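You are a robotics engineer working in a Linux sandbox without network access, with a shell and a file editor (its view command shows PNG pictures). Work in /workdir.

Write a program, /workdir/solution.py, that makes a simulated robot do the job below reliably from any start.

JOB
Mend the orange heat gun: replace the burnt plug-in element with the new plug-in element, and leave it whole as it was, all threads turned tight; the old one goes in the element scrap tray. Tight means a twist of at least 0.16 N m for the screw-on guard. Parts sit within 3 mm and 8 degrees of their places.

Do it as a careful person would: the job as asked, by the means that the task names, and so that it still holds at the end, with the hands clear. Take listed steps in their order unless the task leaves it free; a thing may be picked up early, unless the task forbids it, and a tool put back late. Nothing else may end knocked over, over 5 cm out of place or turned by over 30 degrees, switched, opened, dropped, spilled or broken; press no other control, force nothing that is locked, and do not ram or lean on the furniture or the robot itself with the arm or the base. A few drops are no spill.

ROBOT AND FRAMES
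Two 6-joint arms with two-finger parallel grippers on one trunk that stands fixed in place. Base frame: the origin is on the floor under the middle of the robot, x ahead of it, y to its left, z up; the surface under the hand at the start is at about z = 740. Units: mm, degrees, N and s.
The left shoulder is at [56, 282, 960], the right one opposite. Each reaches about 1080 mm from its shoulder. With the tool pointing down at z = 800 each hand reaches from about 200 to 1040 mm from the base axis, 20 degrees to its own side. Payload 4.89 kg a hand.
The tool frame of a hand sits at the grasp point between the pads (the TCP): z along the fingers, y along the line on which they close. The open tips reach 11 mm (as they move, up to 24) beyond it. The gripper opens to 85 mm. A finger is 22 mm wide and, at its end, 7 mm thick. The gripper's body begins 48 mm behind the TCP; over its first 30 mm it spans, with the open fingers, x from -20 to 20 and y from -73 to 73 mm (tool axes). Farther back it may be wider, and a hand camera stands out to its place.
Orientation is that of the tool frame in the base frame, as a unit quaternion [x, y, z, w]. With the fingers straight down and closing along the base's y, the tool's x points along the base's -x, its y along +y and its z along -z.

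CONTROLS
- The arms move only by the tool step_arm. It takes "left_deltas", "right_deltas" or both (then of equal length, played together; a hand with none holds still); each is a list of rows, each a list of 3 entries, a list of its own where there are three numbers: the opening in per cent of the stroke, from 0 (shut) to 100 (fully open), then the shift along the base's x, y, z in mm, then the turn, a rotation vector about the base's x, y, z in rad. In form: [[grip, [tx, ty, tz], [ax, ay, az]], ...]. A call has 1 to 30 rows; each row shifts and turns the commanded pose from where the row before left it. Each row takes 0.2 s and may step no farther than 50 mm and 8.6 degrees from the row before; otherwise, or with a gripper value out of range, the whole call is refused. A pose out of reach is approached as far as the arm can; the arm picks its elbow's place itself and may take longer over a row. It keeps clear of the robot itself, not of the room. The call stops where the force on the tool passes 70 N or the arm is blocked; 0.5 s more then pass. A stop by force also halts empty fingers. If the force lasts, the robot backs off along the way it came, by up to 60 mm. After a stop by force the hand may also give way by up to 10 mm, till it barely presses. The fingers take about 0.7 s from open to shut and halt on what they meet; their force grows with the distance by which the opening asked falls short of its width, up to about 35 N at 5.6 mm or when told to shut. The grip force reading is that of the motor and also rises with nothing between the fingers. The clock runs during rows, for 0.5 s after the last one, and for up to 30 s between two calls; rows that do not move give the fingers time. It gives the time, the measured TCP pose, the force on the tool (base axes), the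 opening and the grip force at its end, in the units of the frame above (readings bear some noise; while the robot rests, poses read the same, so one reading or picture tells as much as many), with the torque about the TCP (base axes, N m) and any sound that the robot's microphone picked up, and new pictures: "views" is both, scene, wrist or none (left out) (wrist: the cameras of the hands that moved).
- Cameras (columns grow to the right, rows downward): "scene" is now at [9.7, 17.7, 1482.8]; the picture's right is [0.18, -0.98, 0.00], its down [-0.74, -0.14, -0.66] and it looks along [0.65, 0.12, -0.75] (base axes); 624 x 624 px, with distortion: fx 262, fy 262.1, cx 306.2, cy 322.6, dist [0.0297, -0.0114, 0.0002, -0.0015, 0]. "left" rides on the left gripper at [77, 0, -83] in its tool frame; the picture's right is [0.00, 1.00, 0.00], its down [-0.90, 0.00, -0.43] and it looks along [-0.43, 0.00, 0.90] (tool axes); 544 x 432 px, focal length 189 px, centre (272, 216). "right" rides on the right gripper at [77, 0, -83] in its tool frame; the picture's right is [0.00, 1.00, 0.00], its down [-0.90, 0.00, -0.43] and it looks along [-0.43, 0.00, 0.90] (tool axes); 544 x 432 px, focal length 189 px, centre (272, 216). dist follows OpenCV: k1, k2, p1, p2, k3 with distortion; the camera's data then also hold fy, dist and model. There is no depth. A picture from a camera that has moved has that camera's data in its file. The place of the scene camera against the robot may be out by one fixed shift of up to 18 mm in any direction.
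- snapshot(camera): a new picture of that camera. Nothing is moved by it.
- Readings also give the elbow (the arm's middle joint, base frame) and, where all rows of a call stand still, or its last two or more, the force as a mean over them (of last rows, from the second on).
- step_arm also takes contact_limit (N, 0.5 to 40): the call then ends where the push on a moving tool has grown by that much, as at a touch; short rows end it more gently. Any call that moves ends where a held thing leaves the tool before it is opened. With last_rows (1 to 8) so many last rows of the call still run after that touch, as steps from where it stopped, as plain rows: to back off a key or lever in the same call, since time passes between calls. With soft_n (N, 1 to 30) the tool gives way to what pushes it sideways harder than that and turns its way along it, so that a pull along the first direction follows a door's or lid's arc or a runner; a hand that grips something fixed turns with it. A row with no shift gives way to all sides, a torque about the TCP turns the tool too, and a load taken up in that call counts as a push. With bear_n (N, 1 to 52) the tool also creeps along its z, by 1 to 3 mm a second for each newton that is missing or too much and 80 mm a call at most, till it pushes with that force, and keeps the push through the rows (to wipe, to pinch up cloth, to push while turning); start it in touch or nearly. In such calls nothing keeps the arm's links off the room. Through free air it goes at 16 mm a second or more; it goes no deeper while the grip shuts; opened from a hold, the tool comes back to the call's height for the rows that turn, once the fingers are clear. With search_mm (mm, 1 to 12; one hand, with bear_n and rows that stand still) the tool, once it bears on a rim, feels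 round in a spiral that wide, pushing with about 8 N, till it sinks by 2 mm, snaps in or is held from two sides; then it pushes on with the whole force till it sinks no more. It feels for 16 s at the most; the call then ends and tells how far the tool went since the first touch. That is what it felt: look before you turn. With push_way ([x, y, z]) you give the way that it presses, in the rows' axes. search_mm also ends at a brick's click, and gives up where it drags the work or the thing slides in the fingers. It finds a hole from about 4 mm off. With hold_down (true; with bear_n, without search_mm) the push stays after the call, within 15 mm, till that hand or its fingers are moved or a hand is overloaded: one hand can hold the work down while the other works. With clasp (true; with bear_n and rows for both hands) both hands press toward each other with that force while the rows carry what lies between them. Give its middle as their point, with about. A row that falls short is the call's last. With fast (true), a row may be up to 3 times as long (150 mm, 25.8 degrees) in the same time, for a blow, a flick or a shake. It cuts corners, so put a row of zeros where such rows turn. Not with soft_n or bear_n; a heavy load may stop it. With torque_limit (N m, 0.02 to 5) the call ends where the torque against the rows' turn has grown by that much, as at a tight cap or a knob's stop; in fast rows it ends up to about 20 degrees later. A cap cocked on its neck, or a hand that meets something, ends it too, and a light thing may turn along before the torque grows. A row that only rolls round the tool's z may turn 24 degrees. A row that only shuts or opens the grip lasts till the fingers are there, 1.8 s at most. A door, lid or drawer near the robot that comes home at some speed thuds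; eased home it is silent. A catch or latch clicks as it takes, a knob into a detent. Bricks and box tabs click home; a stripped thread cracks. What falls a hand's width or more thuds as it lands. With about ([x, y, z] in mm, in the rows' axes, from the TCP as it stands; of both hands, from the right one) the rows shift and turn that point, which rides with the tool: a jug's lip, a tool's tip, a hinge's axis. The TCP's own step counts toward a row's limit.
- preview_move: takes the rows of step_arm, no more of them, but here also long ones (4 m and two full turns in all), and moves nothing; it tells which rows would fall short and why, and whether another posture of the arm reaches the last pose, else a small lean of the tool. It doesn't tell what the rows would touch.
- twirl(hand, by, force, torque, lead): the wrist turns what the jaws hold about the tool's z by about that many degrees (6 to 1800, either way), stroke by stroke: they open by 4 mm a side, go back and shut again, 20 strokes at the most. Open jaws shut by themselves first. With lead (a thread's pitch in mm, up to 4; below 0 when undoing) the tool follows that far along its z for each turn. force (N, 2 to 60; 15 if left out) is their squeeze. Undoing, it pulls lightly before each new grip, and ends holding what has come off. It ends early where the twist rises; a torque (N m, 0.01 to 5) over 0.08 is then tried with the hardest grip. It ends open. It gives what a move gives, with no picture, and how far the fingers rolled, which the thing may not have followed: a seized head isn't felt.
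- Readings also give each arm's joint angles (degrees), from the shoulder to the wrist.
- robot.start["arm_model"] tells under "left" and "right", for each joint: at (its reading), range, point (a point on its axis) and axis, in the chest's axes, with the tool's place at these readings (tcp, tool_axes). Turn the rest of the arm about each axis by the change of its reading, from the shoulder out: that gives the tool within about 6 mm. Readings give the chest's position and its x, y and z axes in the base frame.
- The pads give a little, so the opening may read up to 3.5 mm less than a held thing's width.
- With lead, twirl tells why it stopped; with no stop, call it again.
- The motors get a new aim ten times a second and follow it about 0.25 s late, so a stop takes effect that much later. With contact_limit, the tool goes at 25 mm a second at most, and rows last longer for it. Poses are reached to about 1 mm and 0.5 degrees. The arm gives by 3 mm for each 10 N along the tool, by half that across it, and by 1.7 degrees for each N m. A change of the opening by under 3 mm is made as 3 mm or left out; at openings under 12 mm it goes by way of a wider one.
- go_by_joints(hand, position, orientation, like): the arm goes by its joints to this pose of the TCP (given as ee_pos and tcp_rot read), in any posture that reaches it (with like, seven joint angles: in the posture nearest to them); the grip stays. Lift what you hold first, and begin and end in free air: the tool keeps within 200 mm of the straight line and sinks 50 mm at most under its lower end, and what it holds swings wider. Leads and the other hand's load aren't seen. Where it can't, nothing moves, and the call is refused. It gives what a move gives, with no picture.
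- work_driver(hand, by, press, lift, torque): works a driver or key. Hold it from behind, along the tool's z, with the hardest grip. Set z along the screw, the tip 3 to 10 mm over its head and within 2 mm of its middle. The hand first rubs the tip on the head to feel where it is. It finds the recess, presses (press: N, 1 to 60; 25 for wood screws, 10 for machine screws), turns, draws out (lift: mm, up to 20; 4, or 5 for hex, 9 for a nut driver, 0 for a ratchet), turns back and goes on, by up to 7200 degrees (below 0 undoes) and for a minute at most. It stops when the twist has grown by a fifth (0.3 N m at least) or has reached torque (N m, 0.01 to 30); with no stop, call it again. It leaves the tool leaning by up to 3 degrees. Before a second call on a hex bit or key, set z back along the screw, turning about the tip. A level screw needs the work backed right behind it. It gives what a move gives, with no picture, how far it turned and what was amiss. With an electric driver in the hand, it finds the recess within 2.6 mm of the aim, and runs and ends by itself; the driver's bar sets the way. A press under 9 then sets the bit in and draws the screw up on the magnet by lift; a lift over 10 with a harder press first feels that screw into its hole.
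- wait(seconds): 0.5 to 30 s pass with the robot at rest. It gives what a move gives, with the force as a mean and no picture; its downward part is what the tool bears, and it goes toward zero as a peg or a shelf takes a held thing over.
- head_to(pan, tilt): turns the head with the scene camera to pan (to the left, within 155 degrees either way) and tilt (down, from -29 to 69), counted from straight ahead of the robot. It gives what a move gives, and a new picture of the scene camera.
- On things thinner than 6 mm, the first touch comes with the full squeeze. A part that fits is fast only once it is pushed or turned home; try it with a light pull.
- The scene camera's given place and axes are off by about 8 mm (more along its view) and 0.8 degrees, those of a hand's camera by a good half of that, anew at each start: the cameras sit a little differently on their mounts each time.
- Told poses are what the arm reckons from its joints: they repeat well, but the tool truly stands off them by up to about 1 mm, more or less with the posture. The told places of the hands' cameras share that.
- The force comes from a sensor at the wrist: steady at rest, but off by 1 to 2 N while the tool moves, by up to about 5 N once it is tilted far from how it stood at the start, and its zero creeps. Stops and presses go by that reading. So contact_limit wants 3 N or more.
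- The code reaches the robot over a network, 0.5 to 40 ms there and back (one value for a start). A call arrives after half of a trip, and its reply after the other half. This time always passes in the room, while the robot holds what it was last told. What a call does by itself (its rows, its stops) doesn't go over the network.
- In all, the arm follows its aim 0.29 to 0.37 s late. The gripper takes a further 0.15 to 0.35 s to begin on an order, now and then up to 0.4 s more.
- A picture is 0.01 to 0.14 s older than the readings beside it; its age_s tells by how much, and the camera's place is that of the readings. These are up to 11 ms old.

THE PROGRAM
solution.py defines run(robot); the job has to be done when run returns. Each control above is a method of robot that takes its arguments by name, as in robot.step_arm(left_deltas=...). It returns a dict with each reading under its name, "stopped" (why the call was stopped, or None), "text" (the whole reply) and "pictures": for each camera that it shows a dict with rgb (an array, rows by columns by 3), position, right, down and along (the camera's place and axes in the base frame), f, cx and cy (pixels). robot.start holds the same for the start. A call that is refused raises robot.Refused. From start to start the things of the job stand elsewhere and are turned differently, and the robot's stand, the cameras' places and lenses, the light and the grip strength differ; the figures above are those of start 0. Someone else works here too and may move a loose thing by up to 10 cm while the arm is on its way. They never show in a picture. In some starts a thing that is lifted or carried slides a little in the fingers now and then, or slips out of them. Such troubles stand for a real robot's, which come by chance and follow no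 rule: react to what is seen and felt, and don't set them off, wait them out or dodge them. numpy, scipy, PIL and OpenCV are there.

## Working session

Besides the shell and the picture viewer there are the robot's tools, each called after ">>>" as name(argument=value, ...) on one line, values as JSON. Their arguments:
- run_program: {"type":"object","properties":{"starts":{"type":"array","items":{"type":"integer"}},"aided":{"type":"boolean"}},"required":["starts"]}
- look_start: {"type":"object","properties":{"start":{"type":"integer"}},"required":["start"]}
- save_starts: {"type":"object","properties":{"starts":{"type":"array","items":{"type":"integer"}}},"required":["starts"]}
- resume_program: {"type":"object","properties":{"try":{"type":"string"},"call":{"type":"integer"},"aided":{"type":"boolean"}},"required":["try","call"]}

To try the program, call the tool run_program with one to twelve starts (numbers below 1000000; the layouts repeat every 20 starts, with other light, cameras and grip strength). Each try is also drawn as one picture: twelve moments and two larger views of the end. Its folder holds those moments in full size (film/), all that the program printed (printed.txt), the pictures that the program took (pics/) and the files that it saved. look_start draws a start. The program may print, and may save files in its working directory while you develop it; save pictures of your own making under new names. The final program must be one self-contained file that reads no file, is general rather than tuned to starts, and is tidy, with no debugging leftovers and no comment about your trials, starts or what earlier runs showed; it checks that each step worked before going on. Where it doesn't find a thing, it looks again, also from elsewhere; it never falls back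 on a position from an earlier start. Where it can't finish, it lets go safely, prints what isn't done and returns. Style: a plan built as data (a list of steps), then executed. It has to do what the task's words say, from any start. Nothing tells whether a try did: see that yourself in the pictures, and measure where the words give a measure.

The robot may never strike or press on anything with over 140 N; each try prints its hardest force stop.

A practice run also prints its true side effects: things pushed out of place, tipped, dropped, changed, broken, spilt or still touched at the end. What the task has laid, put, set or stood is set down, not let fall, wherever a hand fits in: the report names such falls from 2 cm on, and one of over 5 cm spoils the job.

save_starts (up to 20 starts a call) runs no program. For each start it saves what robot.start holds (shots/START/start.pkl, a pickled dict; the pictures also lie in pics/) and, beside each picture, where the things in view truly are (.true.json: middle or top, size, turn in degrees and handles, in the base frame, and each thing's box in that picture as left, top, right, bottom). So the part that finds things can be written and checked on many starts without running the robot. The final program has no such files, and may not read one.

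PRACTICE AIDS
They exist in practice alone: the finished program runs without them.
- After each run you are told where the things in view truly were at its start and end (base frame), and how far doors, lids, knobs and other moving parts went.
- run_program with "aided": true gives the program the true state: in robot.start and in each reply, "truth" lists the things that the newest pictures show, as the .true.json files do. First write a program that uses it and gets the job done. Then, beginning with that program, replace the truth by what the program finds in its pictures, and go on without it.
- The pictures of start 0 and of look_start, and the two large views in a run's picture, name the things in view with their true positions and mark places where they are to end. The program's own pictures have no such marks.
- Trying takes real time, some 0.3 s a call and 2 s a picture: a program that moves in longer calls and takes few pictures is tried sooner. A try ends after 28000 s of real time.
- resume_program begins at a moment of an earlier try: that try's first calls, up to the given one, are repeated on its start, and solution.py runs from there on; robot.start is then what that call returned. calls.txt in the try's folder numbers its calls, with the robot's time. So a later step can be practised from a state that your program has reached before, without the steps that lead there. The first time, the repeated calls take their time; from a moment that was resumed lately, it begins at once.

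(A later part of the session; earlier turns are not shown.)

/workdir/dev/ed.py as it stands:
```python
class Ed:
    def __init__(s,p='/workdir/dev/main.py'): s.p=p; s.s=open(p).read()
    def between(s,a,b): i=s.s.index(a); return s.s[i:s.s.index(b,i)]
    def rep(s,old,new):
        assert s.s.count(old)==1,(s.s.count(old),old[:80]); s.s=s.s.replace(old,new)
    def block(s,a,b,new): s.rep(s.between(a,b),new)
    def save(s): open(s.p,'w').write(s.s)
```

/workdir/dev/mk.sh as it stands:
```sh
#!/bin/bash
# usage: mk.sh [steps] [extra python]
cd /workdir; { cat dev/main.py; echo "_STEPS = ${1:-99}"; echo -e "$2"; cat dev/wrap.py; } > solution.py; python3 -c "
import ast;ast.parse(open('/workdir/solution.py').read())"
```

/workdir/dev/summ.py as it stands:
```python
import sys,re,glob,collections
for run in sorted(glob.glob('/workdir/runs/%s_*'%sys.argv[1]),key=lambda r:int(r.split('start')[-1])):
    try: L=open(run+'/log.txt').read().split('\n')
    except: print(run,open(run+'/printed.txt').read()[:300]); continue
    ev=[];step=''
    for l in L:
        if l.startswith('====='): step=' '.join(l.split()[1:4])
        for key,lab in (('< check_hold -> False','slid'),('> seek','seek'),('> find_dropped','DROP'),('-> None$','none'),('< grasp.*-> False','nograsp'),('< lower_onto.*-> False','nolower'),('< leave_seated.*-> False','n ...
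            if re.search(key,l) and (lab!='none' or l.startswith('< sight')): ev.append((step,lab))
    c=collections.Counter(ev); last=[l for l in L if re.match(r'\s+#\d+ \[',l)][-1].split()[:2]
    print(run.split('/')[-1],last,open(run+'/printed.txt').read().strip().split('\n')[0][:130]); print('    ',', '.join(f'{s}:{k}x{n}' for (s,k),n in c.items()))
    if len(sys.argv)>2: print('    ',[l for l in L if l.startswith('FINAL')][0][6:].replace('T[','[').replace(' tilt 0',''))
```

>>> run_program(starts=[40,41,42,43,44,45])

```text
start 40: the program ran to its end; ended at 641 s after 363 calls; force stops 0; side effects: none; picture: runs/036_start40/film.png
truly, at the start (base frame, mm): flanged outlet tube middle [600.0, 120.0, 931.0], turned -90.0 degrees; new plug-in element middle [680.0, -50.0, 788.0], turned -90.0 degrees; screw-on guard middle [600.0, 120.0, 899.0], turned -90.0 degrees; wide nozzle middle [600.0, 120.0, 991.0], turned -90.0 degrees; element scrap tray top [518.0, -163.0, 744.0], turned -95.0 degrees
truly, at the end (base frame, mm): flanged outlet tube middle [601.0, 120.0, 931.0], turned -90.0 degrees; new plug-in element middle [601.0, 120.0, 917.0], turned -90.0 degrees; screw-on guard middle [601.0, 120.0, 899.0], turned -92.0 degrees; wide nozzle middle [601.0, 120.0, 991.0], turned -91.0 degrees; burnt plug-in element middle [518.0, -165.0, 789.0], turned -90.0 degrees; element scrap tray top [518.0, -163.0, 744.0], turned -95.0 degrees; stripped gun body middle [601.0, 185.0, 815.0], turned -90.0 degrees; hot end leaflet middle [788.0, 509.0, 873.0], turned -83.0 degrees; element scrap tray middle [518.0, -163.0, 757.0], turned -95.0 degrees; guide pillar middle [605.0, 645.0, 777.0], turned -90.0 degrees
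The heat gun is mended.

start 41: the program ran to its end; ended at 615 s after 361 calls; force stops 0; side effects: none; picture: runs/036_start41/film.png
truly, at the start (base frame, mm): flanged outlet tube middle [600.0, 120.0, 931.0], turned -90.0 degrees; new plug-in element middle [680.0, -50.0, 788.0], turned -90.0 degrees; screw-on guard middle [600.0, 120.0, 899.0], turned -90.0 degrees; wide nozzle middle [600.0, 120.0, 991.0], turned -90.0 degrees; element scrap tray top [462.0, 47.0, 744.0], turned 106.0 degrees; stripped gun body middle [600.0, 185.0, 815.0], turned -90.0 degrees
truly, at the end (base frame, mm): flanged outlet tube middle [599.0, 120.0, 931.0], turned -90.0 degrees; new plug-in element middle [599.0, 120.0, 917.0], turned -90.0 degrees; screw-on guard middle [599.0, 120.0, 900.0], turned -89.0 degrees; wide nozzle middle [599.0, 120.0, 991.0], turned -91.0 degrees; burnt plug-in element middle [462.0, 47.0, 789.0], turned -90.0 degrees; element scrap tray top [462.0, 47.0, 744.0], turned 106.0 degrees; stripped gun body middle [600.0, 185.0, 815.0], turned -90.0 degrees; hot end leaflet middle [806.0, 401.0, 873.0], turned -96.0 degrees; element scrap tray middle [462.0, 47.0, 757.0], turned 106.0 degrees; guide pillar middle [605.0, 645.0, 777.0], turned -90.0 degrees
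The heat gun is mended.

start 42: the program ran to its end; ended at 680 s after 398 calls; force stops 0; side effects: none; picture: runs/036_start42/film.png
truly, at the start (base frame, mm): flanged outlet tube middle [600.0, 120.0, 931.0], turned -90.0 degrees; new plug-in element middle [680.0, -50.0, 788.0], turned -90.0 degrees; screw-on guard middle [600.0, 120.0, 899.0], turned -90.0 degrees; wide nozzle middle [600.0, 120.0, 991.0], turned -90.0 degrees; element scrap tray top [515.0, -209.0, 744.0], turned -98.0 degrees; stripped gun body middle [600.0, 185.0, 815.0], turned -90.0 degrees
truly, at the end (base frame, mm): flanged outlet tube middle [601.0, 120.0, 931.0], turned -94.0 degrees; new plug-in element middle [601.0, 120.0, 917.0], turned -90.0 degrees; screw-on guard middle [601.0, 120.0, 899.0], turned -95.0 degrees; wide nozzle middle [601.0, 120.0, 991.0], turned -92.0 degrees; burnt plug-in element middle [515.0, -209.0, 789.0], turned -91.0 degrees; element scrap tray top [515.0, -209.0, 744.0], turned -98.0 degrees; stripped gun body middle [601.0, 185.0, 815.0], turned -90.0 degrees; hot end leaflet middle [791.0, 304.0, 873.0], turned -85.0 degrees; element scrap tray middle [515.0, -209.0, 757.0], turned -98.0 degrees; guide pillar middle [605.0, 645.0, 777.0], turned -90.0 degrees
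The heat gun is mended.

start 43: the program ran to its end; ended at 634 s after 367 calls; force stops 0; side effects: none; picture: runs/036_start43/film.png
truly, at the start (base frame, mm): flanged outlet tube middle [600.0, 170.0, 931.0], turned -90.0 degrees; new plug-in element middle [680.0, 0.0, 788.0], turned -90.0 degrees; screw-on guard middle [600.0, 170.0, 899.0], turned -90.0 degrees; wide nozzle middle [600.0, 170.0, 991.0], turned -90.0 degrees; element scrap tray top [514.0, -15.0, 744.0], turned -77.0 degrees; stripped gun body middle [600.0, 235.0, 815.0], turned -90.0 degrees; hot end leaflet middle [808.0, 394.0, 873.0], turned -87.0 degrees
truly, at the end (base frame, mm): flanged outlet tube middle [601.0, 170.0, 931.0], turned -88.0 degrees; screw-on guard middle [601.0, 170.0, 900.0], turned -90.0 degrees; wide nozzle middle [601.0, 170.0, 991.0], turned -90.0 degrees; burnt plug-in element middle [513.0, -15.0, 789.0], turned -93.0 degrees; element scrap tray top [514.0, -15.0, 744.0], turned -77.0 degrees; stripped gun body middle [601.0, 235.0, 815.0], turned -90.0 degrees; hot end leaflet middle [808.0, 394.0, 873.0], turned -87.0 degrees; element scrap tray middle [514.0, -15.0, 757.0], turned -77.0 degrees; guide pillar middle [605.0, 695.0, 777.0], turned -90.0 degrees
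The heat gun is mended.

start 44: the program ran to its end; ended at 633 s after 363 calls; force stops 0; side effects: none; picture: runs/036_start44/film.png
truly, at the start (base frame, mm): flanged outlet tube middle [600.0, 70.0, 931.0], turned -90.0 degrees; new plug-in element middle [680.0, -100.0, 788.0], turned -90.0 degrees; screw-on guard middle [600.0, 70.0, 899.0], turned -90.0 degrees; wide nozzle middle [600.0, 70.0, 991.0], turned -90.0 degrees; element scrap tray top [566.0, -277.0, 744.0], turned -120.0 degrees; stripped gun body middle [600.0, 135.0, 815.0], turned -90.0 degrees
truly, at the end (base frame, mm): flanged outlet tube middle [600.0, 70.0, 931.0], turned -90.0 degrees; new plug-in element middle [601.0, 71.0, 917.0], turned -90.0 degrees; screw-on guard middle [601.0, 71.0, 899.0], turned -92.0 degrees; wide nozzle middle [600.0, 70.0, 991.0], turned -92.0 degrees; burnt plug-in element middle [566.0, -278.0, 789.0], turned -89.0 degrees; element scrap tray top [566.0, -277.0, 744.0], turned -120.0 degrees; stripped gun body middle [601.0, 136.0, 815.0], turned -90.0 degrees; hot end leaflet middle [807.0, 470.0, 873.0], turned -108.0 degrees; guide pillar middle [605.0, 595.0, 777.0], turned -90.0 degrees; element scrap tray middle [566.0, -277.0, 757.0], turned -120.0 degrees
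The heat gun is mended.

start 45: the program ran to its end; ended at 759 s after 464 calls; force stops 0; side effects: none; picture: runs/036_start45/film.png
truly, at the start (base frame, mm): flanged outlet tube middle [600.0, 220.0, 931.0], turned -90.0 degrees; new plug-in element middle [680.0, 50.0, 788.0], turned -90.0 degrees; screw-on guard middle [600.0, 220.0, 899.0], turned -90.0 degrees; wide nozzle middle [600.0, 220.0, 991.0], turned -90.0 degrees; element scrap tray top [504.0, 18.0, 744.0], turned -84.0 degrees
truly, at the end (base frame, mm): flanged outlet tube middle [600.0, 220.0, 931.0], turned -94.0 degrees; new plug-in element middle [601.0, 220.0, 917.0], turned -90.0 degrees; screw-on guard middle [601.0, 220.0, 900.0], turned -127.0 degrees; wide nozzle middle [600.0, 220.0, 991.0], turned -92.0 degrees; burnt plug-in element middle [504.0, 18.0, 789.0], turned -90.0 degrees; element scrap tray top [504.0, 18.0, 744.0], turned -84.0 degrees; stripped gun body middle [601.0, 285.0, 815.0], turned -90.0 degrees; hot end leaflet middle [792.0, 549.0, 873.0], turned -93.0 degrees; element scrap tray middle [504.0, 18.0, 757.0], turned -84.0 degrees; guide pillar middle [605.0, 745.0, 777.0], turned -90.0 degrees
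The heat gun is mended.
```

```bash
cd /workdir; python3 dev/summ.py 036; grep -E "^(<|>|=====)" runs/036_start45/log.txt | grep -v "< sight.*support 1.00" | cut -c1-200 | sed -n 14,140p
```

```text
036_start40 ['#363', '[641]'] The heat gun is mended.
     
036_start41 ['#361', '[615]'] The heat gun is mended.
     
036_start42 ['#398', '[680]'] The heat gun is mended.
     screw the guard:slidx1, screw the guard:nolowerx1
036_start43 ['#367', '[634]'] The heat gun is mended.
     
036_start44 ['#363', '[633]'] The heat gun is mended.
     
036_start45 ['#464', '[759]'] The heat gun is mended.
     put the tube:DROPx1, put the tube:seekx1, put the tube:slidx2, put the tube:nolowerx2
< mount [ 0.44 -2.4   1.74 -0.37 -0.2  -0.16] [680.56  48.55 833.36   0.     0.  ] [0.98, 1.0, 0.95, 1.0, 1.0, 0.93, 0.98]
===== measure the gun
< sight slot -> [ 600.27 218.88 1020.36 -82.57 0. ] support 0.94
< measure_on_gun slot -> [ 600.48 218.62 1020.85 -82.43 0. ] 
===== find the tray and room for the parts
< search_colours tray -> (1.00 [504.67 16.86 740. 96. 0. ])
===== hold the gun
===== pull the nozzle off
< sight slot -> [ 600.85 218.58 1020.36 -82.47 0. ] support 0.99
< measure_on_gun slot -> [ 600.98 218.43 1020.68 -82.45 0. ] 
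> grasp nozzle [ 600.98 218.43 1020.68 -82.45 0. ] -82.45
< fit_in_hand view -> [ 601.19 216.16 1020.67 -82.35 0.01]  expected [ 601.01 218.43 1020.67 -82.45 0.01] bias 0.00 support 0.71
< grasp nozzle -> True 
< free_spot nozzle -> [350.48 103.62 798.36 -82.43 0. ] 
> set_down [350.48 103.62 798.36 -82.43 0. ]
< set_down [350.48 103.62 798.36 -82.43 0. ] -> True
===== unscrew the guard
< measure_on_gun rim -> [600.93 218.83 980.39 -82.43 0. ] 
< free_spot guard -> [360.48 -36.38 795.36 -82.43 0. ] 
> set_down [360.48 -36.38 795.36 -82.43 0. ]
< set_down [360.48 -36.38 795.36 -82.43 0. ] -> True
===== lift the tube and its sleeve off
< measure_on_gun rim -> [601.36 218.75 980.28 -82.43 0. ] 
> grasp outlet tube [601.36 218.75 980.28 -82.43 0. ] -82.43
< fit_in_hand view -> [601.72 218.99 980.41 -82.62 0.04]  expected [601.55 218.77 980.28 -82.62 -0. ] bias 0.00 support 1.00
< grasp outlet tube -> True 
< free_spot outlet tube -> [ 445.48 -156.38 838.36 -82.43 0. ] 
> set_down [ 445.48 -156.38 838.36 -82.43 0. ]
< set_down [ 445.48 -156.38 838.36 -82.43 0. ] -> True
===== pull the burnt element out and scrap it
< sight cap -> [601.38 218.45 962.36 -82.43 0. ] support 0.93
< sight cap -> [601.27 218.84 962.36 -82.43 0. ] support 0.80
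< measure_on_gun cap -> [601.34 218.66 961.98 -82.43 0. ] 
> grasp burnt element [601.34 218.66 961.98 -82.43 0. ] -82.43
< sight cap -> [600.98 218.81 961.98 -82.43 0. ] support 0.77
< fit_in_hand view -> [601.26 219.34 961.98 -82.46 0.08]  expected [601.16 218.64 961.98 -82.46 0.08] bias 0.00 support 0.66
< grasp burnt element -> True 
< search_colours tray -> (1.00 [504.49 16.68 740. 96. 0. ])
> set_down [504.49 16.68 834.36 -82.43 0. ]
< set_down [504.49 16.68 834.36 -82.43 0. ] -> True
< search_colours tray -> (1.00 [503.78 16.17 740. 96. 0. ])
===== plug the new element in
< sight socket -> [601.32 218.56 882.36 -82.43 0. ] support 0.97
< sight socket -> [601.03 220.09 882.36 -82.43 0. ] support 0.97
< measure_on_gun socket -> [601.09 219.34 881.13 -82.43 0. ] 
> pick_up new element
< grip_heading new element -> -82.43 
< locate new element -> [680.48 48.43 833.36 -82.43 0. ] 
< grip_heading new element -> -82.43 
> grasp new element [680.48 48.43 833.36 -82.43 0. ] -82.43
< sight cap -> [680.55 48.32 833.36 -82.43 0. ] support 0.95
< fit_in_hand view -> [681.54 48.95 833.36 -82.46 -0.34]  expected [680.69 48.46 833.36 -82.46 -0.34] bias 0.00 support 0.66
< grasp new element -> True 
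< pick_up new element -> None 
> lower_onto new element [601.09 219.34 962.36 -82.43 0. ]
< check_hold -> True  expected [600.9 219.12 990.25 -82.46 0.17] bias [ 0.8 0.48 -0. 0. 0. ]
< lower_onto new element -> True 
< measure_on_gun cap -> [601.23 219.35 962.4 -82.43 0. ] 
< leave_seated new element -> True 
===== put the tube and its sleeve back
< sight cap -> [601.31 219.36 962.36 -82.43 0. ] support 0.98
< measure_on_gun cap -> [601.45 219.4 962.3 -82.43 0. ] 
> pick_up outlet tube
< grip_heading outlet tube -> -82.43 
< locate outlet tube -> [ 445.88 -156.1 838.36 -82.43 0. ] 
< grip_heading outlet tube -> -82.43 
> grasp outlet tube [ 445.88 -156.1 838.36 -82.43 0. ] -82.43
< fit_in_hand view -> [ 446.2 -156.13 838.33 -82.3 0.08]  expected [ 446.23 -156.06 838.36 -82.3 0.01] bias 0.00 support 1.00
< grasp outlet tube -> True 
< pick_up outlet tube -> None 
> lower_onto outlet tube [601.45 219.4 980.36 -82.43 0. ]
> find_dropped outlet tube
> retrieve outlet tube [ 445.8 -156.2 1000.3]
> seek rim [ 445.8 -156.2 838.36 -82.43 0. ] 150
< seek rim -> [ 451.61 -154.91 838.36 -82.43 0. ]
< retrieve outlet tube -> [ 451.61 -154.91 838.36 -82.43 0. ] 
< find_dropped outlet tube -> None 
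< sight cap -> [601.31 219.39 962.36 -82.43 0. ] support 0.98
< measure_on_gun cap -> [601.28 219.39 962.36 -82.43 0. ] 
> pick_up outlet tube
< grip_heading outlet tube -> -82.43 
< locate outlet tube -> [ 451.36 -154.58 838.36 -82.43 0. ] 
< grip_heading outlet tube -> -82.43 
> grasp outlet tube [ 451.36 -154.58 838.36 -82.43 0. ] -82.43
< fit_in_hand view -> [ 451.08 -154.77 838.24 -82.62 0.11]  expected [ 450.89 -154.64 838.36 -82.62 -0.16] bias 0.00 support 1.00
< grasp outlet tube -> True 
< pick_up outlet tube -> None 
> lower_onto outlet tube [601.28 219.39 980.36 -82.43 0. ]
< fit_in_hand view -> [ 601.51 219.65 1080.11 -82.13 -11.06]  expected [ 601.48 219.76 1078.56 -82.13 0.09] bias [ 0.15 -0.14 -0.11 0. 0.27] support 0.38
< check_hold -> False  expected [ 601.48 219.76 1078.56 -82.13 0.09] bias [ 0.15 -0.14 -0.11 0. 0.27]
< lower_onto outlet tube -> False 
< free_spot outlet tube -> [ 445.48 -156.38 838.36 -82.43 0. ] 
> set_down [ 445.48 -156.38 838.36 -82.43 0. ]
< set_down [ 445.48 -156.38 838.36 -82.43 0. ] -> True
< sight cap -> [601.16 219.44 962.36 -82.43 0. ] support 0.98
< measure_on_gun cap -> [601.19 219.39 962.46 -82.43 0. ] 
> pick_up outlet tube
< grip_heading outlet tube -> -82.43 
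< locate outlet tube -> [ 445.63 -155.91 838.36 -82.43 0. ] 
< grip_heading outlet tube -> -82.43 
> grasp outlet tube [ 445.63 -155.91 838.36 -82.43 0. ] -82.43
< fit_in_hand view -> [ 445.34 -155.73 838.31 -82.78 0.04]  expected [ 445.22 -155.96 838.36 -82.78 -0.15] bias 0.00 support 1.00
< grasp outlet tube -> True 
< pick_up outlet tube -> None 
> lower_onto outlet tube [601.19 219.39 980.36 -82.43 0. ]
< fit_in_hand view -> [ 601.38 216.76 1073.73 -82.3 8.09]  expected [ 601.09 219.5 1078.56 -82.3 -0.1 ] bias [ 0.08 0.23 -0.05 0. 0.19] support 0.48
< check_hold -> False  expected [ 601.09 219.5 1078.56 -82.3 -0.1 ] bias [ 0.08 0.23 -0.05 0. 0.19]
< lower_onto outlet tube -> False 
< free_spot outlet tube -> [ 445.48 -156.38 838.36 -82.43 0. ] 
> set_down [ 445.48 -156.38 838.36 -82.43 0. ]
< set_down [ 445.48 -156.38 838.36 -82.43 0. ] -> True
< measure_on_gun cap -> [601. 219.24 962.3 -82.43 0. ] 
> pick_up outlet tube
< grip_heading outlet tube -> -82.43 
< locate outlet tube -> [ 445.51 -155.21 838.36 -82.43 0. ] 
< grip_heading outlet tube -> -82.43 
> grasp outlet tube [ 445.51 -155.21 838.36 -82.43 0. ] -82.43
< fit_in_hand view -> [ 445.52 -155.3 838.2 -82.71 0.04]  expected [ 445.41 -155.22 838.36 -82.71 -0. ] bias 0.00 support 1.00
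< grasp outlet tube -> True 
< pick_up outlet tube -> None 
> lower_onto outlet tube [601. 219.24 980.36 -82.43 0. ]
< fit_in_hand view -> [ 601.43 218.83 1078.44 -82.13 0.23]  expected [ 601.59 218.85 1077.96 -82.13 0.09] bias [ 0.07 -0.08 -0.16 0. 0.04] support 0.95
< check_hold -> True  expected [ 601.59 218.85 1077.96 -82.13 0.09] bias [ 0.07 -0.08 -0.16 0. 0.04]
< lower_onto outlet tube -> True 
< measure_on_gun rim -> [601.48 219.35 980.51 -82.43 0. ] 
===== screw the guard on tight
< sight rim -> [601.62 219.03 980.36 -82.43 0. ] support 0.98
```

View /workdir/runs/036_start43/film.png

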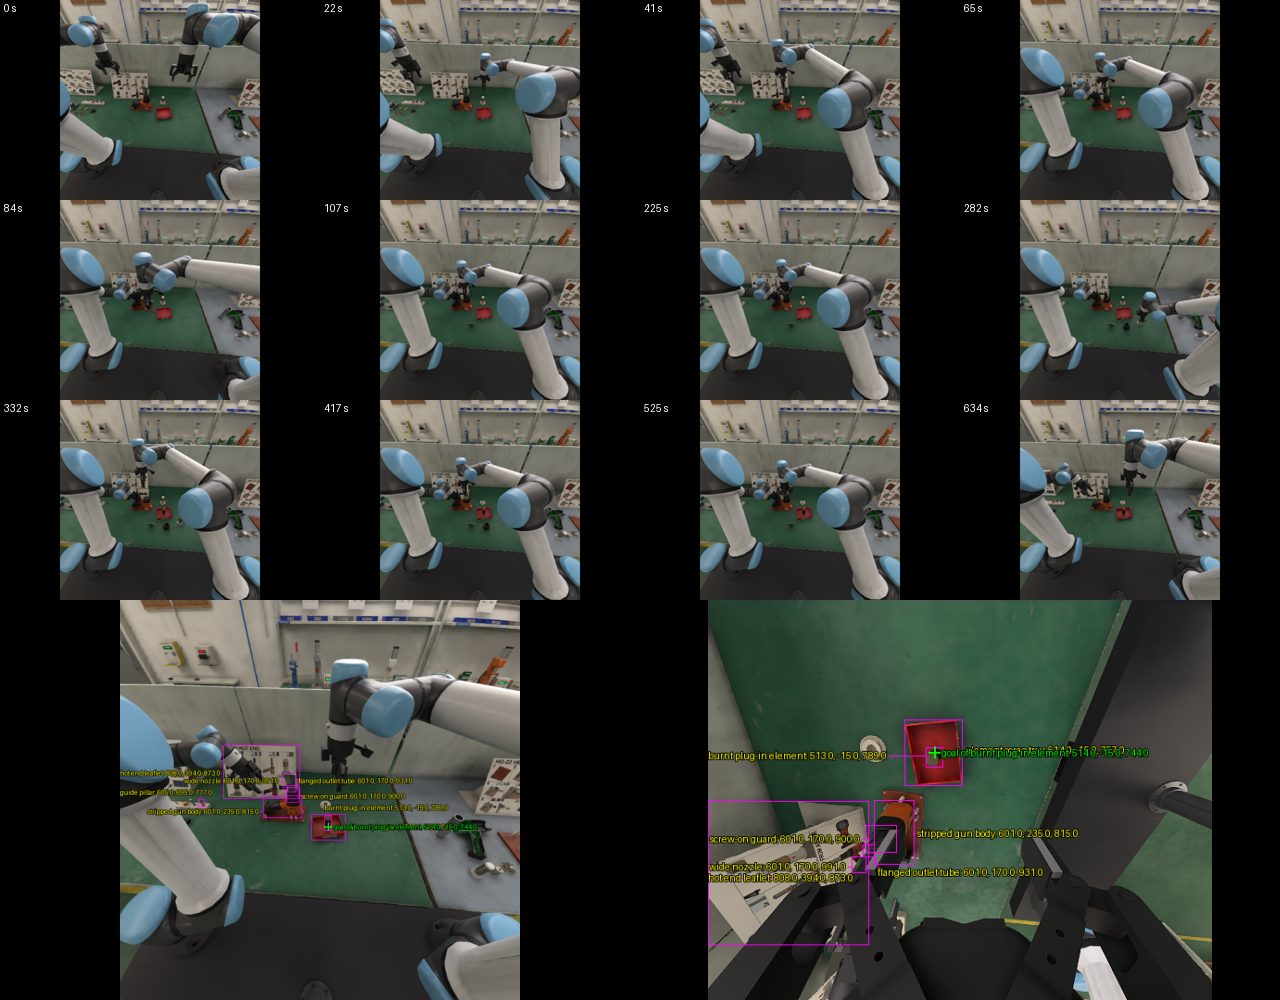

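```bash
cd /workdir; cat > /tmp/e3.py <<'EOF'
import sys; sys.path.insert(0,'/workdir/dev')
from ed import Ed
e=Ed()
e.rep("""        for _ in range(6):
            if part not in self.places:
""","""        for _ in range(10):
            if part not in self.places:
""")
e.save()
EOF
python3 /tmp/e3.py; dev/mk.sh
```

```text
(no output)
```

>>> run_program(starts=[46,47,48,49,50,51,52,53,54,55,56,57])

```text
start 46: the program ran to its end; ended at 641 s after 361 calls; force stops 0; side effects: none; picture: runs/037_start46/film.png
truly, at the start (base frame, mm): flanged outlet tube middle [650.0, 170.0, 931.0], turned -90.0 degrees; new plug-in element middle [730.0, 0.0, 788.0], turned -90.0 degrees; screw-on guard middle [650.0, 170.0, 899.0], turned -90.0 degrees; wide nozzle middle [650.0, 170.0, 991.0], turned -90.0 degrees; element scrap tray top [553.0, -8.0, 744.0], turned -55.0 degrees
truly, at the end (base frame, mm): flanged outlet tube middle [649.0, 170.0, 931.0], turned -91.0 degrees; new plug-in element middle [649.0, 170.0, 917.0], turned -91.0 degrees; screw-on guard middle [649.0, 170.0, 899.0], turned -94.0 degrees; wide nozzle middle [649.0, 170.0, 991.0], turned -93.0 degrees; burnt plug-in element middle [553.0, -8.0, 789.0], turned -90.0 degrees; element scrap tray top [553.0, -8.0, 744.0], turned -55.0 degrees; stripped gun body middle [649.0, 235.0, 815.0], turned -90.0 degrees; hot end leaflet middle [897.0, 420.0, 873.0], turned -90.0 degrees; element scrap tray middle [553.0, -8.0, 757.0], turned -55.0 degrees; guide pillar middle [655.0, 695.0, 777.0], turned -90.0 degrees
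The heat gun is mended.

start 47: the program ran to its end; ended at 615 s after 364 calls; force stops 0; side effects: none; picture: runs/037_start47/film.png
truly, at the start (base frame, mm): flanged outlet tube middle [600.0, 70.0, 931.0], turned -90.0 degrees; new plug-in element middle [680.0, -100.0, 788.0], turned -90.0 degrees; screw-on guard middle [600.0, 70.0, 899.0], turned -90.0 degrees; wide nozzle middle [600.0, 70.0, 991.0], turned -90.0 degrees; element scrap tray top [563.0, -222.0, 744.0], turned -67.0 degrees
truly, at the end (base frame, mm): flanged outlet tube middle [600.0, 71.0, 931.0], turned -94.0 degrees; new plug-in element middle [600.0, 71.0, 917.0], turned -93.0 degrees; screw-on guard middle [600.0, 71.0, 899.0], turned -93.0 degrees; wide nozzle middle [600.0, 71.0, 991.0], turned -92.0 degrees; burnt plug-in element middle [563.0, -221.0, 789.0], turned -90.0 degrees; element scrap tray top [563.0, -222.0, 744.0], turned -67.0 degrees; stripped gun body middle [600.0, 136.0, 815.0], turned -90.0 degrees; hot end leaflet middle [881.0, 286.0, 873.0], turned -91.0 degrees; element scrap tray middle [563.0, -222.0, 757.0], turned -67.0 degrees; guide pillar middle [605.0, 595.0, 777.0], turned -90.0 degrees
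The heat gun is mended.

start 48: the program ran to its end; ended at 608 s after 367 calls; force stops 0; side effects: none; picture: runs/037_start48/film.png
truly, at the start (base frame, mm): flanged outlet tube middle [650.0, 170.0, 931.0], turned -90.0 degrees; new plug-in element middle [730.0, 0.0, 788.0], turned -90.0 degrees; screw-on guard middle [650.0, 170.0, 899.0], turned -90.0 degrees; wide nozzle middle [650.0, 170.0, 991.0], turned -90.0 degrees; element scrap tray top [573.0, -167.0, 744.0], turned -83.0 degrees; stripped gun body middle [650.0, 235.0, 815.0], turned -90.0 degrees; element scrap tray middle [573.0, -167.0, 757.0], turned -83.0 degrees
truly, at the end (base frame, mm): flanged outlet tube middle [649.0, 170.0, 931.0], turned -90.0 degrees; new plug-in element middle [649.0, 170.0, 917.0], turned -90.0 degrees; screw-on guard middle [649.0, 170.0, 900.0], turned -92.0 degrees; wide nozzle middle [649.0, 170.0, 991.0], turned -91.0 degrees; burnt plug-in element middle [573.0, -168.0, 789.0], turned -90.0 degrees; element scrap tray top [573.0, -167.0, 744.0], turned -83.0 degrees; stripped gun body middle [649.0, 235.0, 815.0], turned -90.0 degrees; hot end leaflet middle [864.0, 316.0, 873.0], turned -70.0 degrees; element scrap tray middle [573.0, -167.0, 757.0], turned -83.0 degrees; guide pillar middle [655.0, 695.0, 777.0], turned -90.0 degrees
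The heat gun is mended.

start 49: the program ran to its end; ended at 626 s after 366 calls; force stops 0; side effects: none; picture: runs/037_start49/film.png
truly, at the start (base frame, mm): flanged outlet tube middle [650.0, 120.0, 931.0], turned -90.0 degrees; new plug-in element middle [730.0, -50.0, 788.0], turned -90.0 degrees; screw-on guard middle [650.0, 120.0, 899.0], turned -90.0 degrees; wide nozzle middle [650.0, 120.0, 991.0], turned -90.0 degrees; element scrap tray top [558.0, -157.0, 744.0], turned -61.0 degrees; element scrap tray middle [558.0, -157.0, 757.0], turned -61.0 degrees
truly, at the end (base frame, mm): flanged outlet tube middle [651.0, 119.0, 931.0], turned -90.0 degrees; new plug-in element middle [651.0, 120.0, 917.0], turned -90.0 degrees; screw-on guard middle [651.0, 120.0, 900.0], turned -91.0 degrees; wide nozzle middle [651.0, 119.0, 991.0], turned -92.0 degrees; burnt plug-in element middle [558.0, -158.0, 789.0], turned -90.0 degrees; element scrap tray top [558.0, -157.0, 744.0], turned -61.0 degrees; stripped gun body middle [651.0, 185.0, 815.0], turned -90.0 degrees; hot end leaflet middle [883.0, 319.0, 873.0], turned -80.0 degrees; element scrap tray middle [558.0, -157.0, 757.0], turned -61.0 degrees; guide pillar middle [655.0, 645.0, 777.0], turned -90.0 degrees
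The heat gun is mended.

start 50: the program ran to its end; ended at 408 s after 141 calls; force stops 0; side effects: none; picture: runs/037_start50/film.png
truly, at the start (base frame, mm): flanged outlet tube middle [650.0, 70.0, 931.0], turned -90.0 degrees; new plug-in element middle [730.0, -100.0, 788.0], turned -90.0 degrees; screw-on guard middle [650.0, 70.0, 899.0], turned -90.0 degrees; wide nozzle middle [650.0, 70.0, 991.0], turned -90.0 degrees; element scrap tray top [634.0, -241.0, 744.0], turned -117.0 degrees; element scrap tray middle [634.0, -241.0, 757.0], turned -117.0 degrees
truly, at the end (base frame, mm): flanged outlet tube middle [649.0, 69.0, 931.0], turned -90.0 degrees; new plug-in element middle [730.0, -100.0, 788.0], turned -90.0 degrees; screw-on guard middle [650.0, 69.0, 905.0], turned -92.0 degrees; wide nozzle middle [420.0, 20.0, 769.0], turned -91.0 degrees; element scrap tray top [634.0, -241.0, 744.0], turned -117.0 degrees; stripped gun body middle [650.0, 134.0, 815.0], turned -90.0 degrees; hot end leaflet middle [845.0, 410.0, 873.0], turned -80.0 degrees; element scrap tray middle [634.0, -241.0, 757.0], turned -117.0 degrees; guide pillar middle [655.0, 595.0, 777.0], turned -90.0 degrees
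Could not unscrew the guard: the guard does not come off its thread.
Not done: unscrew the guard; lift the tube and its sleeve off; pull the burnt element out and scrap it; plug the new element in; put the tube and its sleeve back; screw the guard on tight; push the nozzle on; let go of the gun; check the gun; take the hands away.

start 51: the program ran to its end; ended at 684 s after 415 calls; force stops 0; side effects: none; picture: runs/037_start51/film.png
truly, at the start (base frame, mm): flanged outlet tube middle [600.0, 120.0, 931.0], turned -90.0 degrees; new plug-in element middle [680.0, -50.0, 788.0], turned -90.0 degrees; screw-on guard middle [600.0, 120.0, 899.0], turned -90.0 degrees; wide nozzle middle [600.0, 120.0, 991.0], turned -90.0 degrees; element scrap tray top [480.0, -143.0, 744.0], turned -96.0 degrees
truly, at the end (base frame, mm): flanged outlet tube middle [599.0, 120.0, 931.0], turned -91.0 degrees; new plug-in element middle [599.0, 120.0, 917.0], turned -90.0 degrees; screw-on guard middle [599.0, 120.0, 900.0], turned -91.0 degrees; wide nozzle middle [599.0, 120.0, 991.0], turned -91.0 degrees; burnt plug-in element middle [481.0, -143.0, 789.0], turned -90.0 degrees; element scrap tray top [480.0, -143.0, 744.0], turned -96.0 degrees; stripped gun body middle [599.0, 185.0, 815.0], turned -90.0 degrees; hot end leaflet middle [831.0, 323.0, 873.0], turned -84.0 degrees; element scrap tray middle [480.0, -143.0, 757.0], turned -96.0 degrees; guide pillar middle [605.0, 645.0, 777.0], turned -90.0 degrees
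The heat gun is mended.

start 52: the program ran to its end; ended at 609 s after 361 calls; force stops 0; side effects: none; picture: runs/037_start52/film.png
truly, at the start (base frame, mm): flanged outlet tube middle [650.0, 70.0, 931.0], turned -90.0 degrees; new plug-in element middle [730.0, -100.0, 788.0], turned -90.0 degrees; screw-on guard middle [650.0, 70.0, 899.0], turned -90.0 degrees; wide nozzle middle [650.0, 70.0, 991.0], turned -90.0 degrees; element scrap tray top [604.0, -249.0, 744.0], turned -80.0 degrees
truly, at the end (base frame, mm): flanged outlet tube middle [650.0, 69.0, 931.0], turned -90.0 degrees; new plug-in element middle [650.0, 70.0, 917.0], turned -90.0 degrees; screw-on guard middle [650.0, 70.0, 900.0], turned -90.0 degrees; wide nozzle middle [650.0, 69.0, 991.0], turned -91.0 degrees; burnt plug-in element middle [604.0, -249.0, 789.0], turned -90.0 degrees; element scrap tray top [604.0, -249.0, 744.0], turned -80.0 degrees; stripped gun body middle [650.0, 135.0, 815.0], turned -90.0 degrees; hot end leaflet middle [889.0, 389.0, 873.0], turned -100.0 degrees; element scrap tray middle [604.0, -249.0, 757.0], turned -80.0 degrees; guide pillar middle [655.0, 595.0, 777.0], turned -90.0 degrees
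The heat gun is mended.

start 53: the program ran to its end; ended at 626 s after 371 calls; force stops 0; side effects: none; picture: runs/037_start53/film.png
truly, at the start (base frame, mm): flanged outlet tube middle [600.0, 220.0, 931.0], turned -90.0 degrees; new plug-in element middle [680.0, 50.0, 788.0], turned -90.0 degrees; screw-on guard middle [600.0, 220.0, 899.0], turned -90.0 degrees; wide nozzle middle [600.0, 220.0, 991.0], turned -90.0 degrees; element scrap tray top [470.0, -87.0, 744.0], turned -122.0 degrees; element scrap tray middle [470.0, -87.0, 757.0], turned -122.0 degrees
truly, at the end (base frame, mm): flanged outlet tube middle [601.0, 220.0, 931.0], turned -90.0 degrees; new plug-in element middle [601.0, 220.0, 917.0], turned -90.0 degrees; screw-on guard middle [601.0, 220.0, 900.0], turned -90.0 degrees; wide nozzle middle [601.0, 220.0, 991.0], turned -91.0 degrees; burnt plug-in element middle [469.0, -88.0, 789.0], turned -90.0 degrees; element scrap tray top [470.0, -87.0, 744.0], turned -122.0 degrees; stripped gun body middle [601.0, 285.0, 815.0], turned -90.0 degrees; hot end leaflet middle [818.0, 388.0, 873.0], turned -91.0 degrees; element scrap tray middle [470.0, -87.0, 757.0], turned -122.0 degrees; guide pillar middle [605.0, 745.0, 777.0], turned -90.0 degrees
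The heat gun is mended.

start 54: the program ran to its end; ended at 618 s after 361 calls; force stops 0; side effects: none; picture: runs/037_start54/film.png
truly, at the start (base frame, mm): flanged outlet tube middle [600.0, 70.0, 931.0], turned -90.0 degrees; new plug-in element middle [680.0, -100.0, 788.0], turned -90.0 degrees; screw-on guard middle [600.0, 70.0, 899.0], turned -90.0 degrees; wide nozzle middle [600.0, 70.0, 991.0], turned -90.0 degrees; element scrap tray top [462.0, -228.0, 744.0], turned -121.0 degrees; element scrap tray middle [462.0, -228.0, 757.0], turned -121.0 degrees
truly, at the end (base frame, mm): flanged outlet tube middle [599.0, 69.0, 931.0], turned -91.0 degrees; new plug-in element middle [599.0, 70.0, 917.0], turned -92.0 degrees; screw-on guard middle [599.0, 70.0, 899.0], turned -94.0 degrees; wide nozzle middle [599.0, 69.0, 991.0], turned -91.0 degrees; burnt plug-in element middle [461.0, -229.0, 789.0], turned -90.0 degrees; element scrap tray top [462.0, -228.0, 744.0], turned -121.0 degrees; stripped gun body middle [599.0, 135.0, 815.0], turned -90.0 degrees; hot end leaflet middle [819.0, 380.0, 873.0], turned -99.0 degrees; element scrap tray middle [462.0, -228.0, 757.0], turned -121.0 degrees; guide pillar middle [605.0, 595.0, 777.0], turned -90.0 degrees
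The heat gun is mended.

start 55: the program ran to its end; ended at 636 s after 364 calls; force stops 0; side effects: none; picture: runs/037_start55/film.png
truly, at the start (base frame, mm): flanged outlet tube middle [650.0, 70.0, 931.0], turned -90.0 degrees; new plug-in element middle [730.0, -100.0, 788.0], turned -90.0 degrees; screw-on guard middle [650.0, 70.0, 899.0], turned -90.0 degrees; wide nozzle middle [650.0, 70.0, 991.0], turned -90.0 degrees; element scrap tray top [518.0, -130.0, 744.0], turned -116.0 degrees; stripped gun body middle [650.0, 135.0, 815.0], turned -90.0 degrees
truly, at the end (base frame, mm): flanged outlet tube middle [651.0, 70.0, 931.0], turned -89.0 degrees; new plug-in element middle [651.0, 70.0, 917.0], turned -90.0 degrees; screw-on guard middle [651.0, 70.0, 900.0], turned -90.0 degrees; wide nozzle middle [651.0, 70.0, 991.0], turned -90.0 degrees; burnt plug-in element middle [517.0, -129.0, 789.0], turned -90.0 degrees; element scrap tray top [518.0, -130.0, 744.0], turned -116.0 degrees; stripped gun body middle [651.0, 135.0, 815.0], turned -90.0 degrees; hot end leaflet middle [816.0, 375.0, 873.0], turned -86.0 degrees; element scrap tray middle [518.0, -130.0, 757.0], turned -116.0 degrees; guide pillar middle [655.0, 595.0, 777.0], turned -90.0 degrees
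The heat gun is mended.

start 56: the program ran to its end; ended at 830 s after 610 calls; force stops 0; side effects: none; picture: runs/037_start56/film.png
truly, at the start (base frame, mm): flanged outlet tube middle [700.0, 170.0, 931.0], turned -90.0 degrees; new plug-in element middle [780.0, 0.0, 788.0], turned -90.0 degrees; screw-on guard middle [700.0, 170.0, 899.0], turned -90.0 degrees; wide nozzle middle [700.0, 170.0, 991.0], turned -90.0 degrees; element scrap tray top [614.0, -12.0, 744.0], turned 90.0 degrees
truly, at the end (base frame, mm): flanged outlet tube middle [537.0, -177.0, 789.0], turned -95.0 degrees; mica sleeve middle [537.0, -178.0, 760.0], turned -95.0 degrees; new plug-in element middle [700.0, 170.0, 917.0], turned -90.0 degrees; screw-on guard middle [466.0, -30.0, 767.0], turned -92.0 degrees; wide nozzle middle [476.0, 109.0, 769.0], turned -94.0 degrees; burnt plug-in element middle [616.0, -10.0, 789.0], turned -90.0 degrees; element scrap tray top [614.0, -12.0, 744.0], turned 90.0 degrees; stripped gun body middle [700.0, 235.0, 815.0], turned -90.0 degrees; hot end leaflet middle [939.0, 375.0, 873.0], turned -95.0 degrees; element scrap tray middle [614.0, -12.0, 757.0], turned 90.0 degrees; guide pillar middle [705.0, 695.0, 777.0], turned -90.0 degrees
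Could not put the tube and its sleeve back: the outlet tube does not go onto its seat.
Not done: put the tube and its sleeve back; screw the guard on tight; push the nozzle on; let go of the gun; check the gun; take the hands away.

start 57: the program ran to its end; ended at 643 s after 399 calls; force stops 0; side effects: none; picture: runs/037_start57/film.png
truly, at the start (base frame, mm): flanged outlet tube middle [650.0, 70.0, 931.0], turned -90.0 degrees; new plug-in element middle [730.0, -100.0, 788.0], turned -90.0 degrees; screw-on guard middle [650.0, 70.0, 899.0], turned -90.0 degrees; wide nozzle middle [650.0, 70.0, 991.0], turned -90.0 degrees; element scrap tray top [617.0, -122.0, 744.0], turned -72.0 degrees; stripped gun body middle [650.0, 135.0, 815.0], turned -90.0 degrees
truly, at the end (base frame, mm): flanged outlet tube middle [649.0, 69.0, 931.0], turned -93.0 degrees; new plug-in element middle [650.0, 69.0, 917.0], turned -94.0 degrees; screw-on guard middle [650.0, 69.0, 900.0], turned -91.0 degrees; wide nozzle middle [649.0, 69.0, 991.0], turned -91.0 degrees; burnt plug-in element middle [617.0, -122.0, 789.0], turned -90.0 degrees; element scrap tray top [617.0, -122.0, 744.0], turned -72.0 degrees; stripped gun body middle [650.0, 134.0, 815.0], turned -90.0 degrees; hot end leaflet middle [818.0, 410.0, 873.0], turned -85.0 degrees; element scrap tray middle [617.0, -122.0, 757.0], turned -72.0 degrees; guide pillar middle [655.0, 595.0, 777.0], turned -90.0 degrees
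The heat gun is mended.
```

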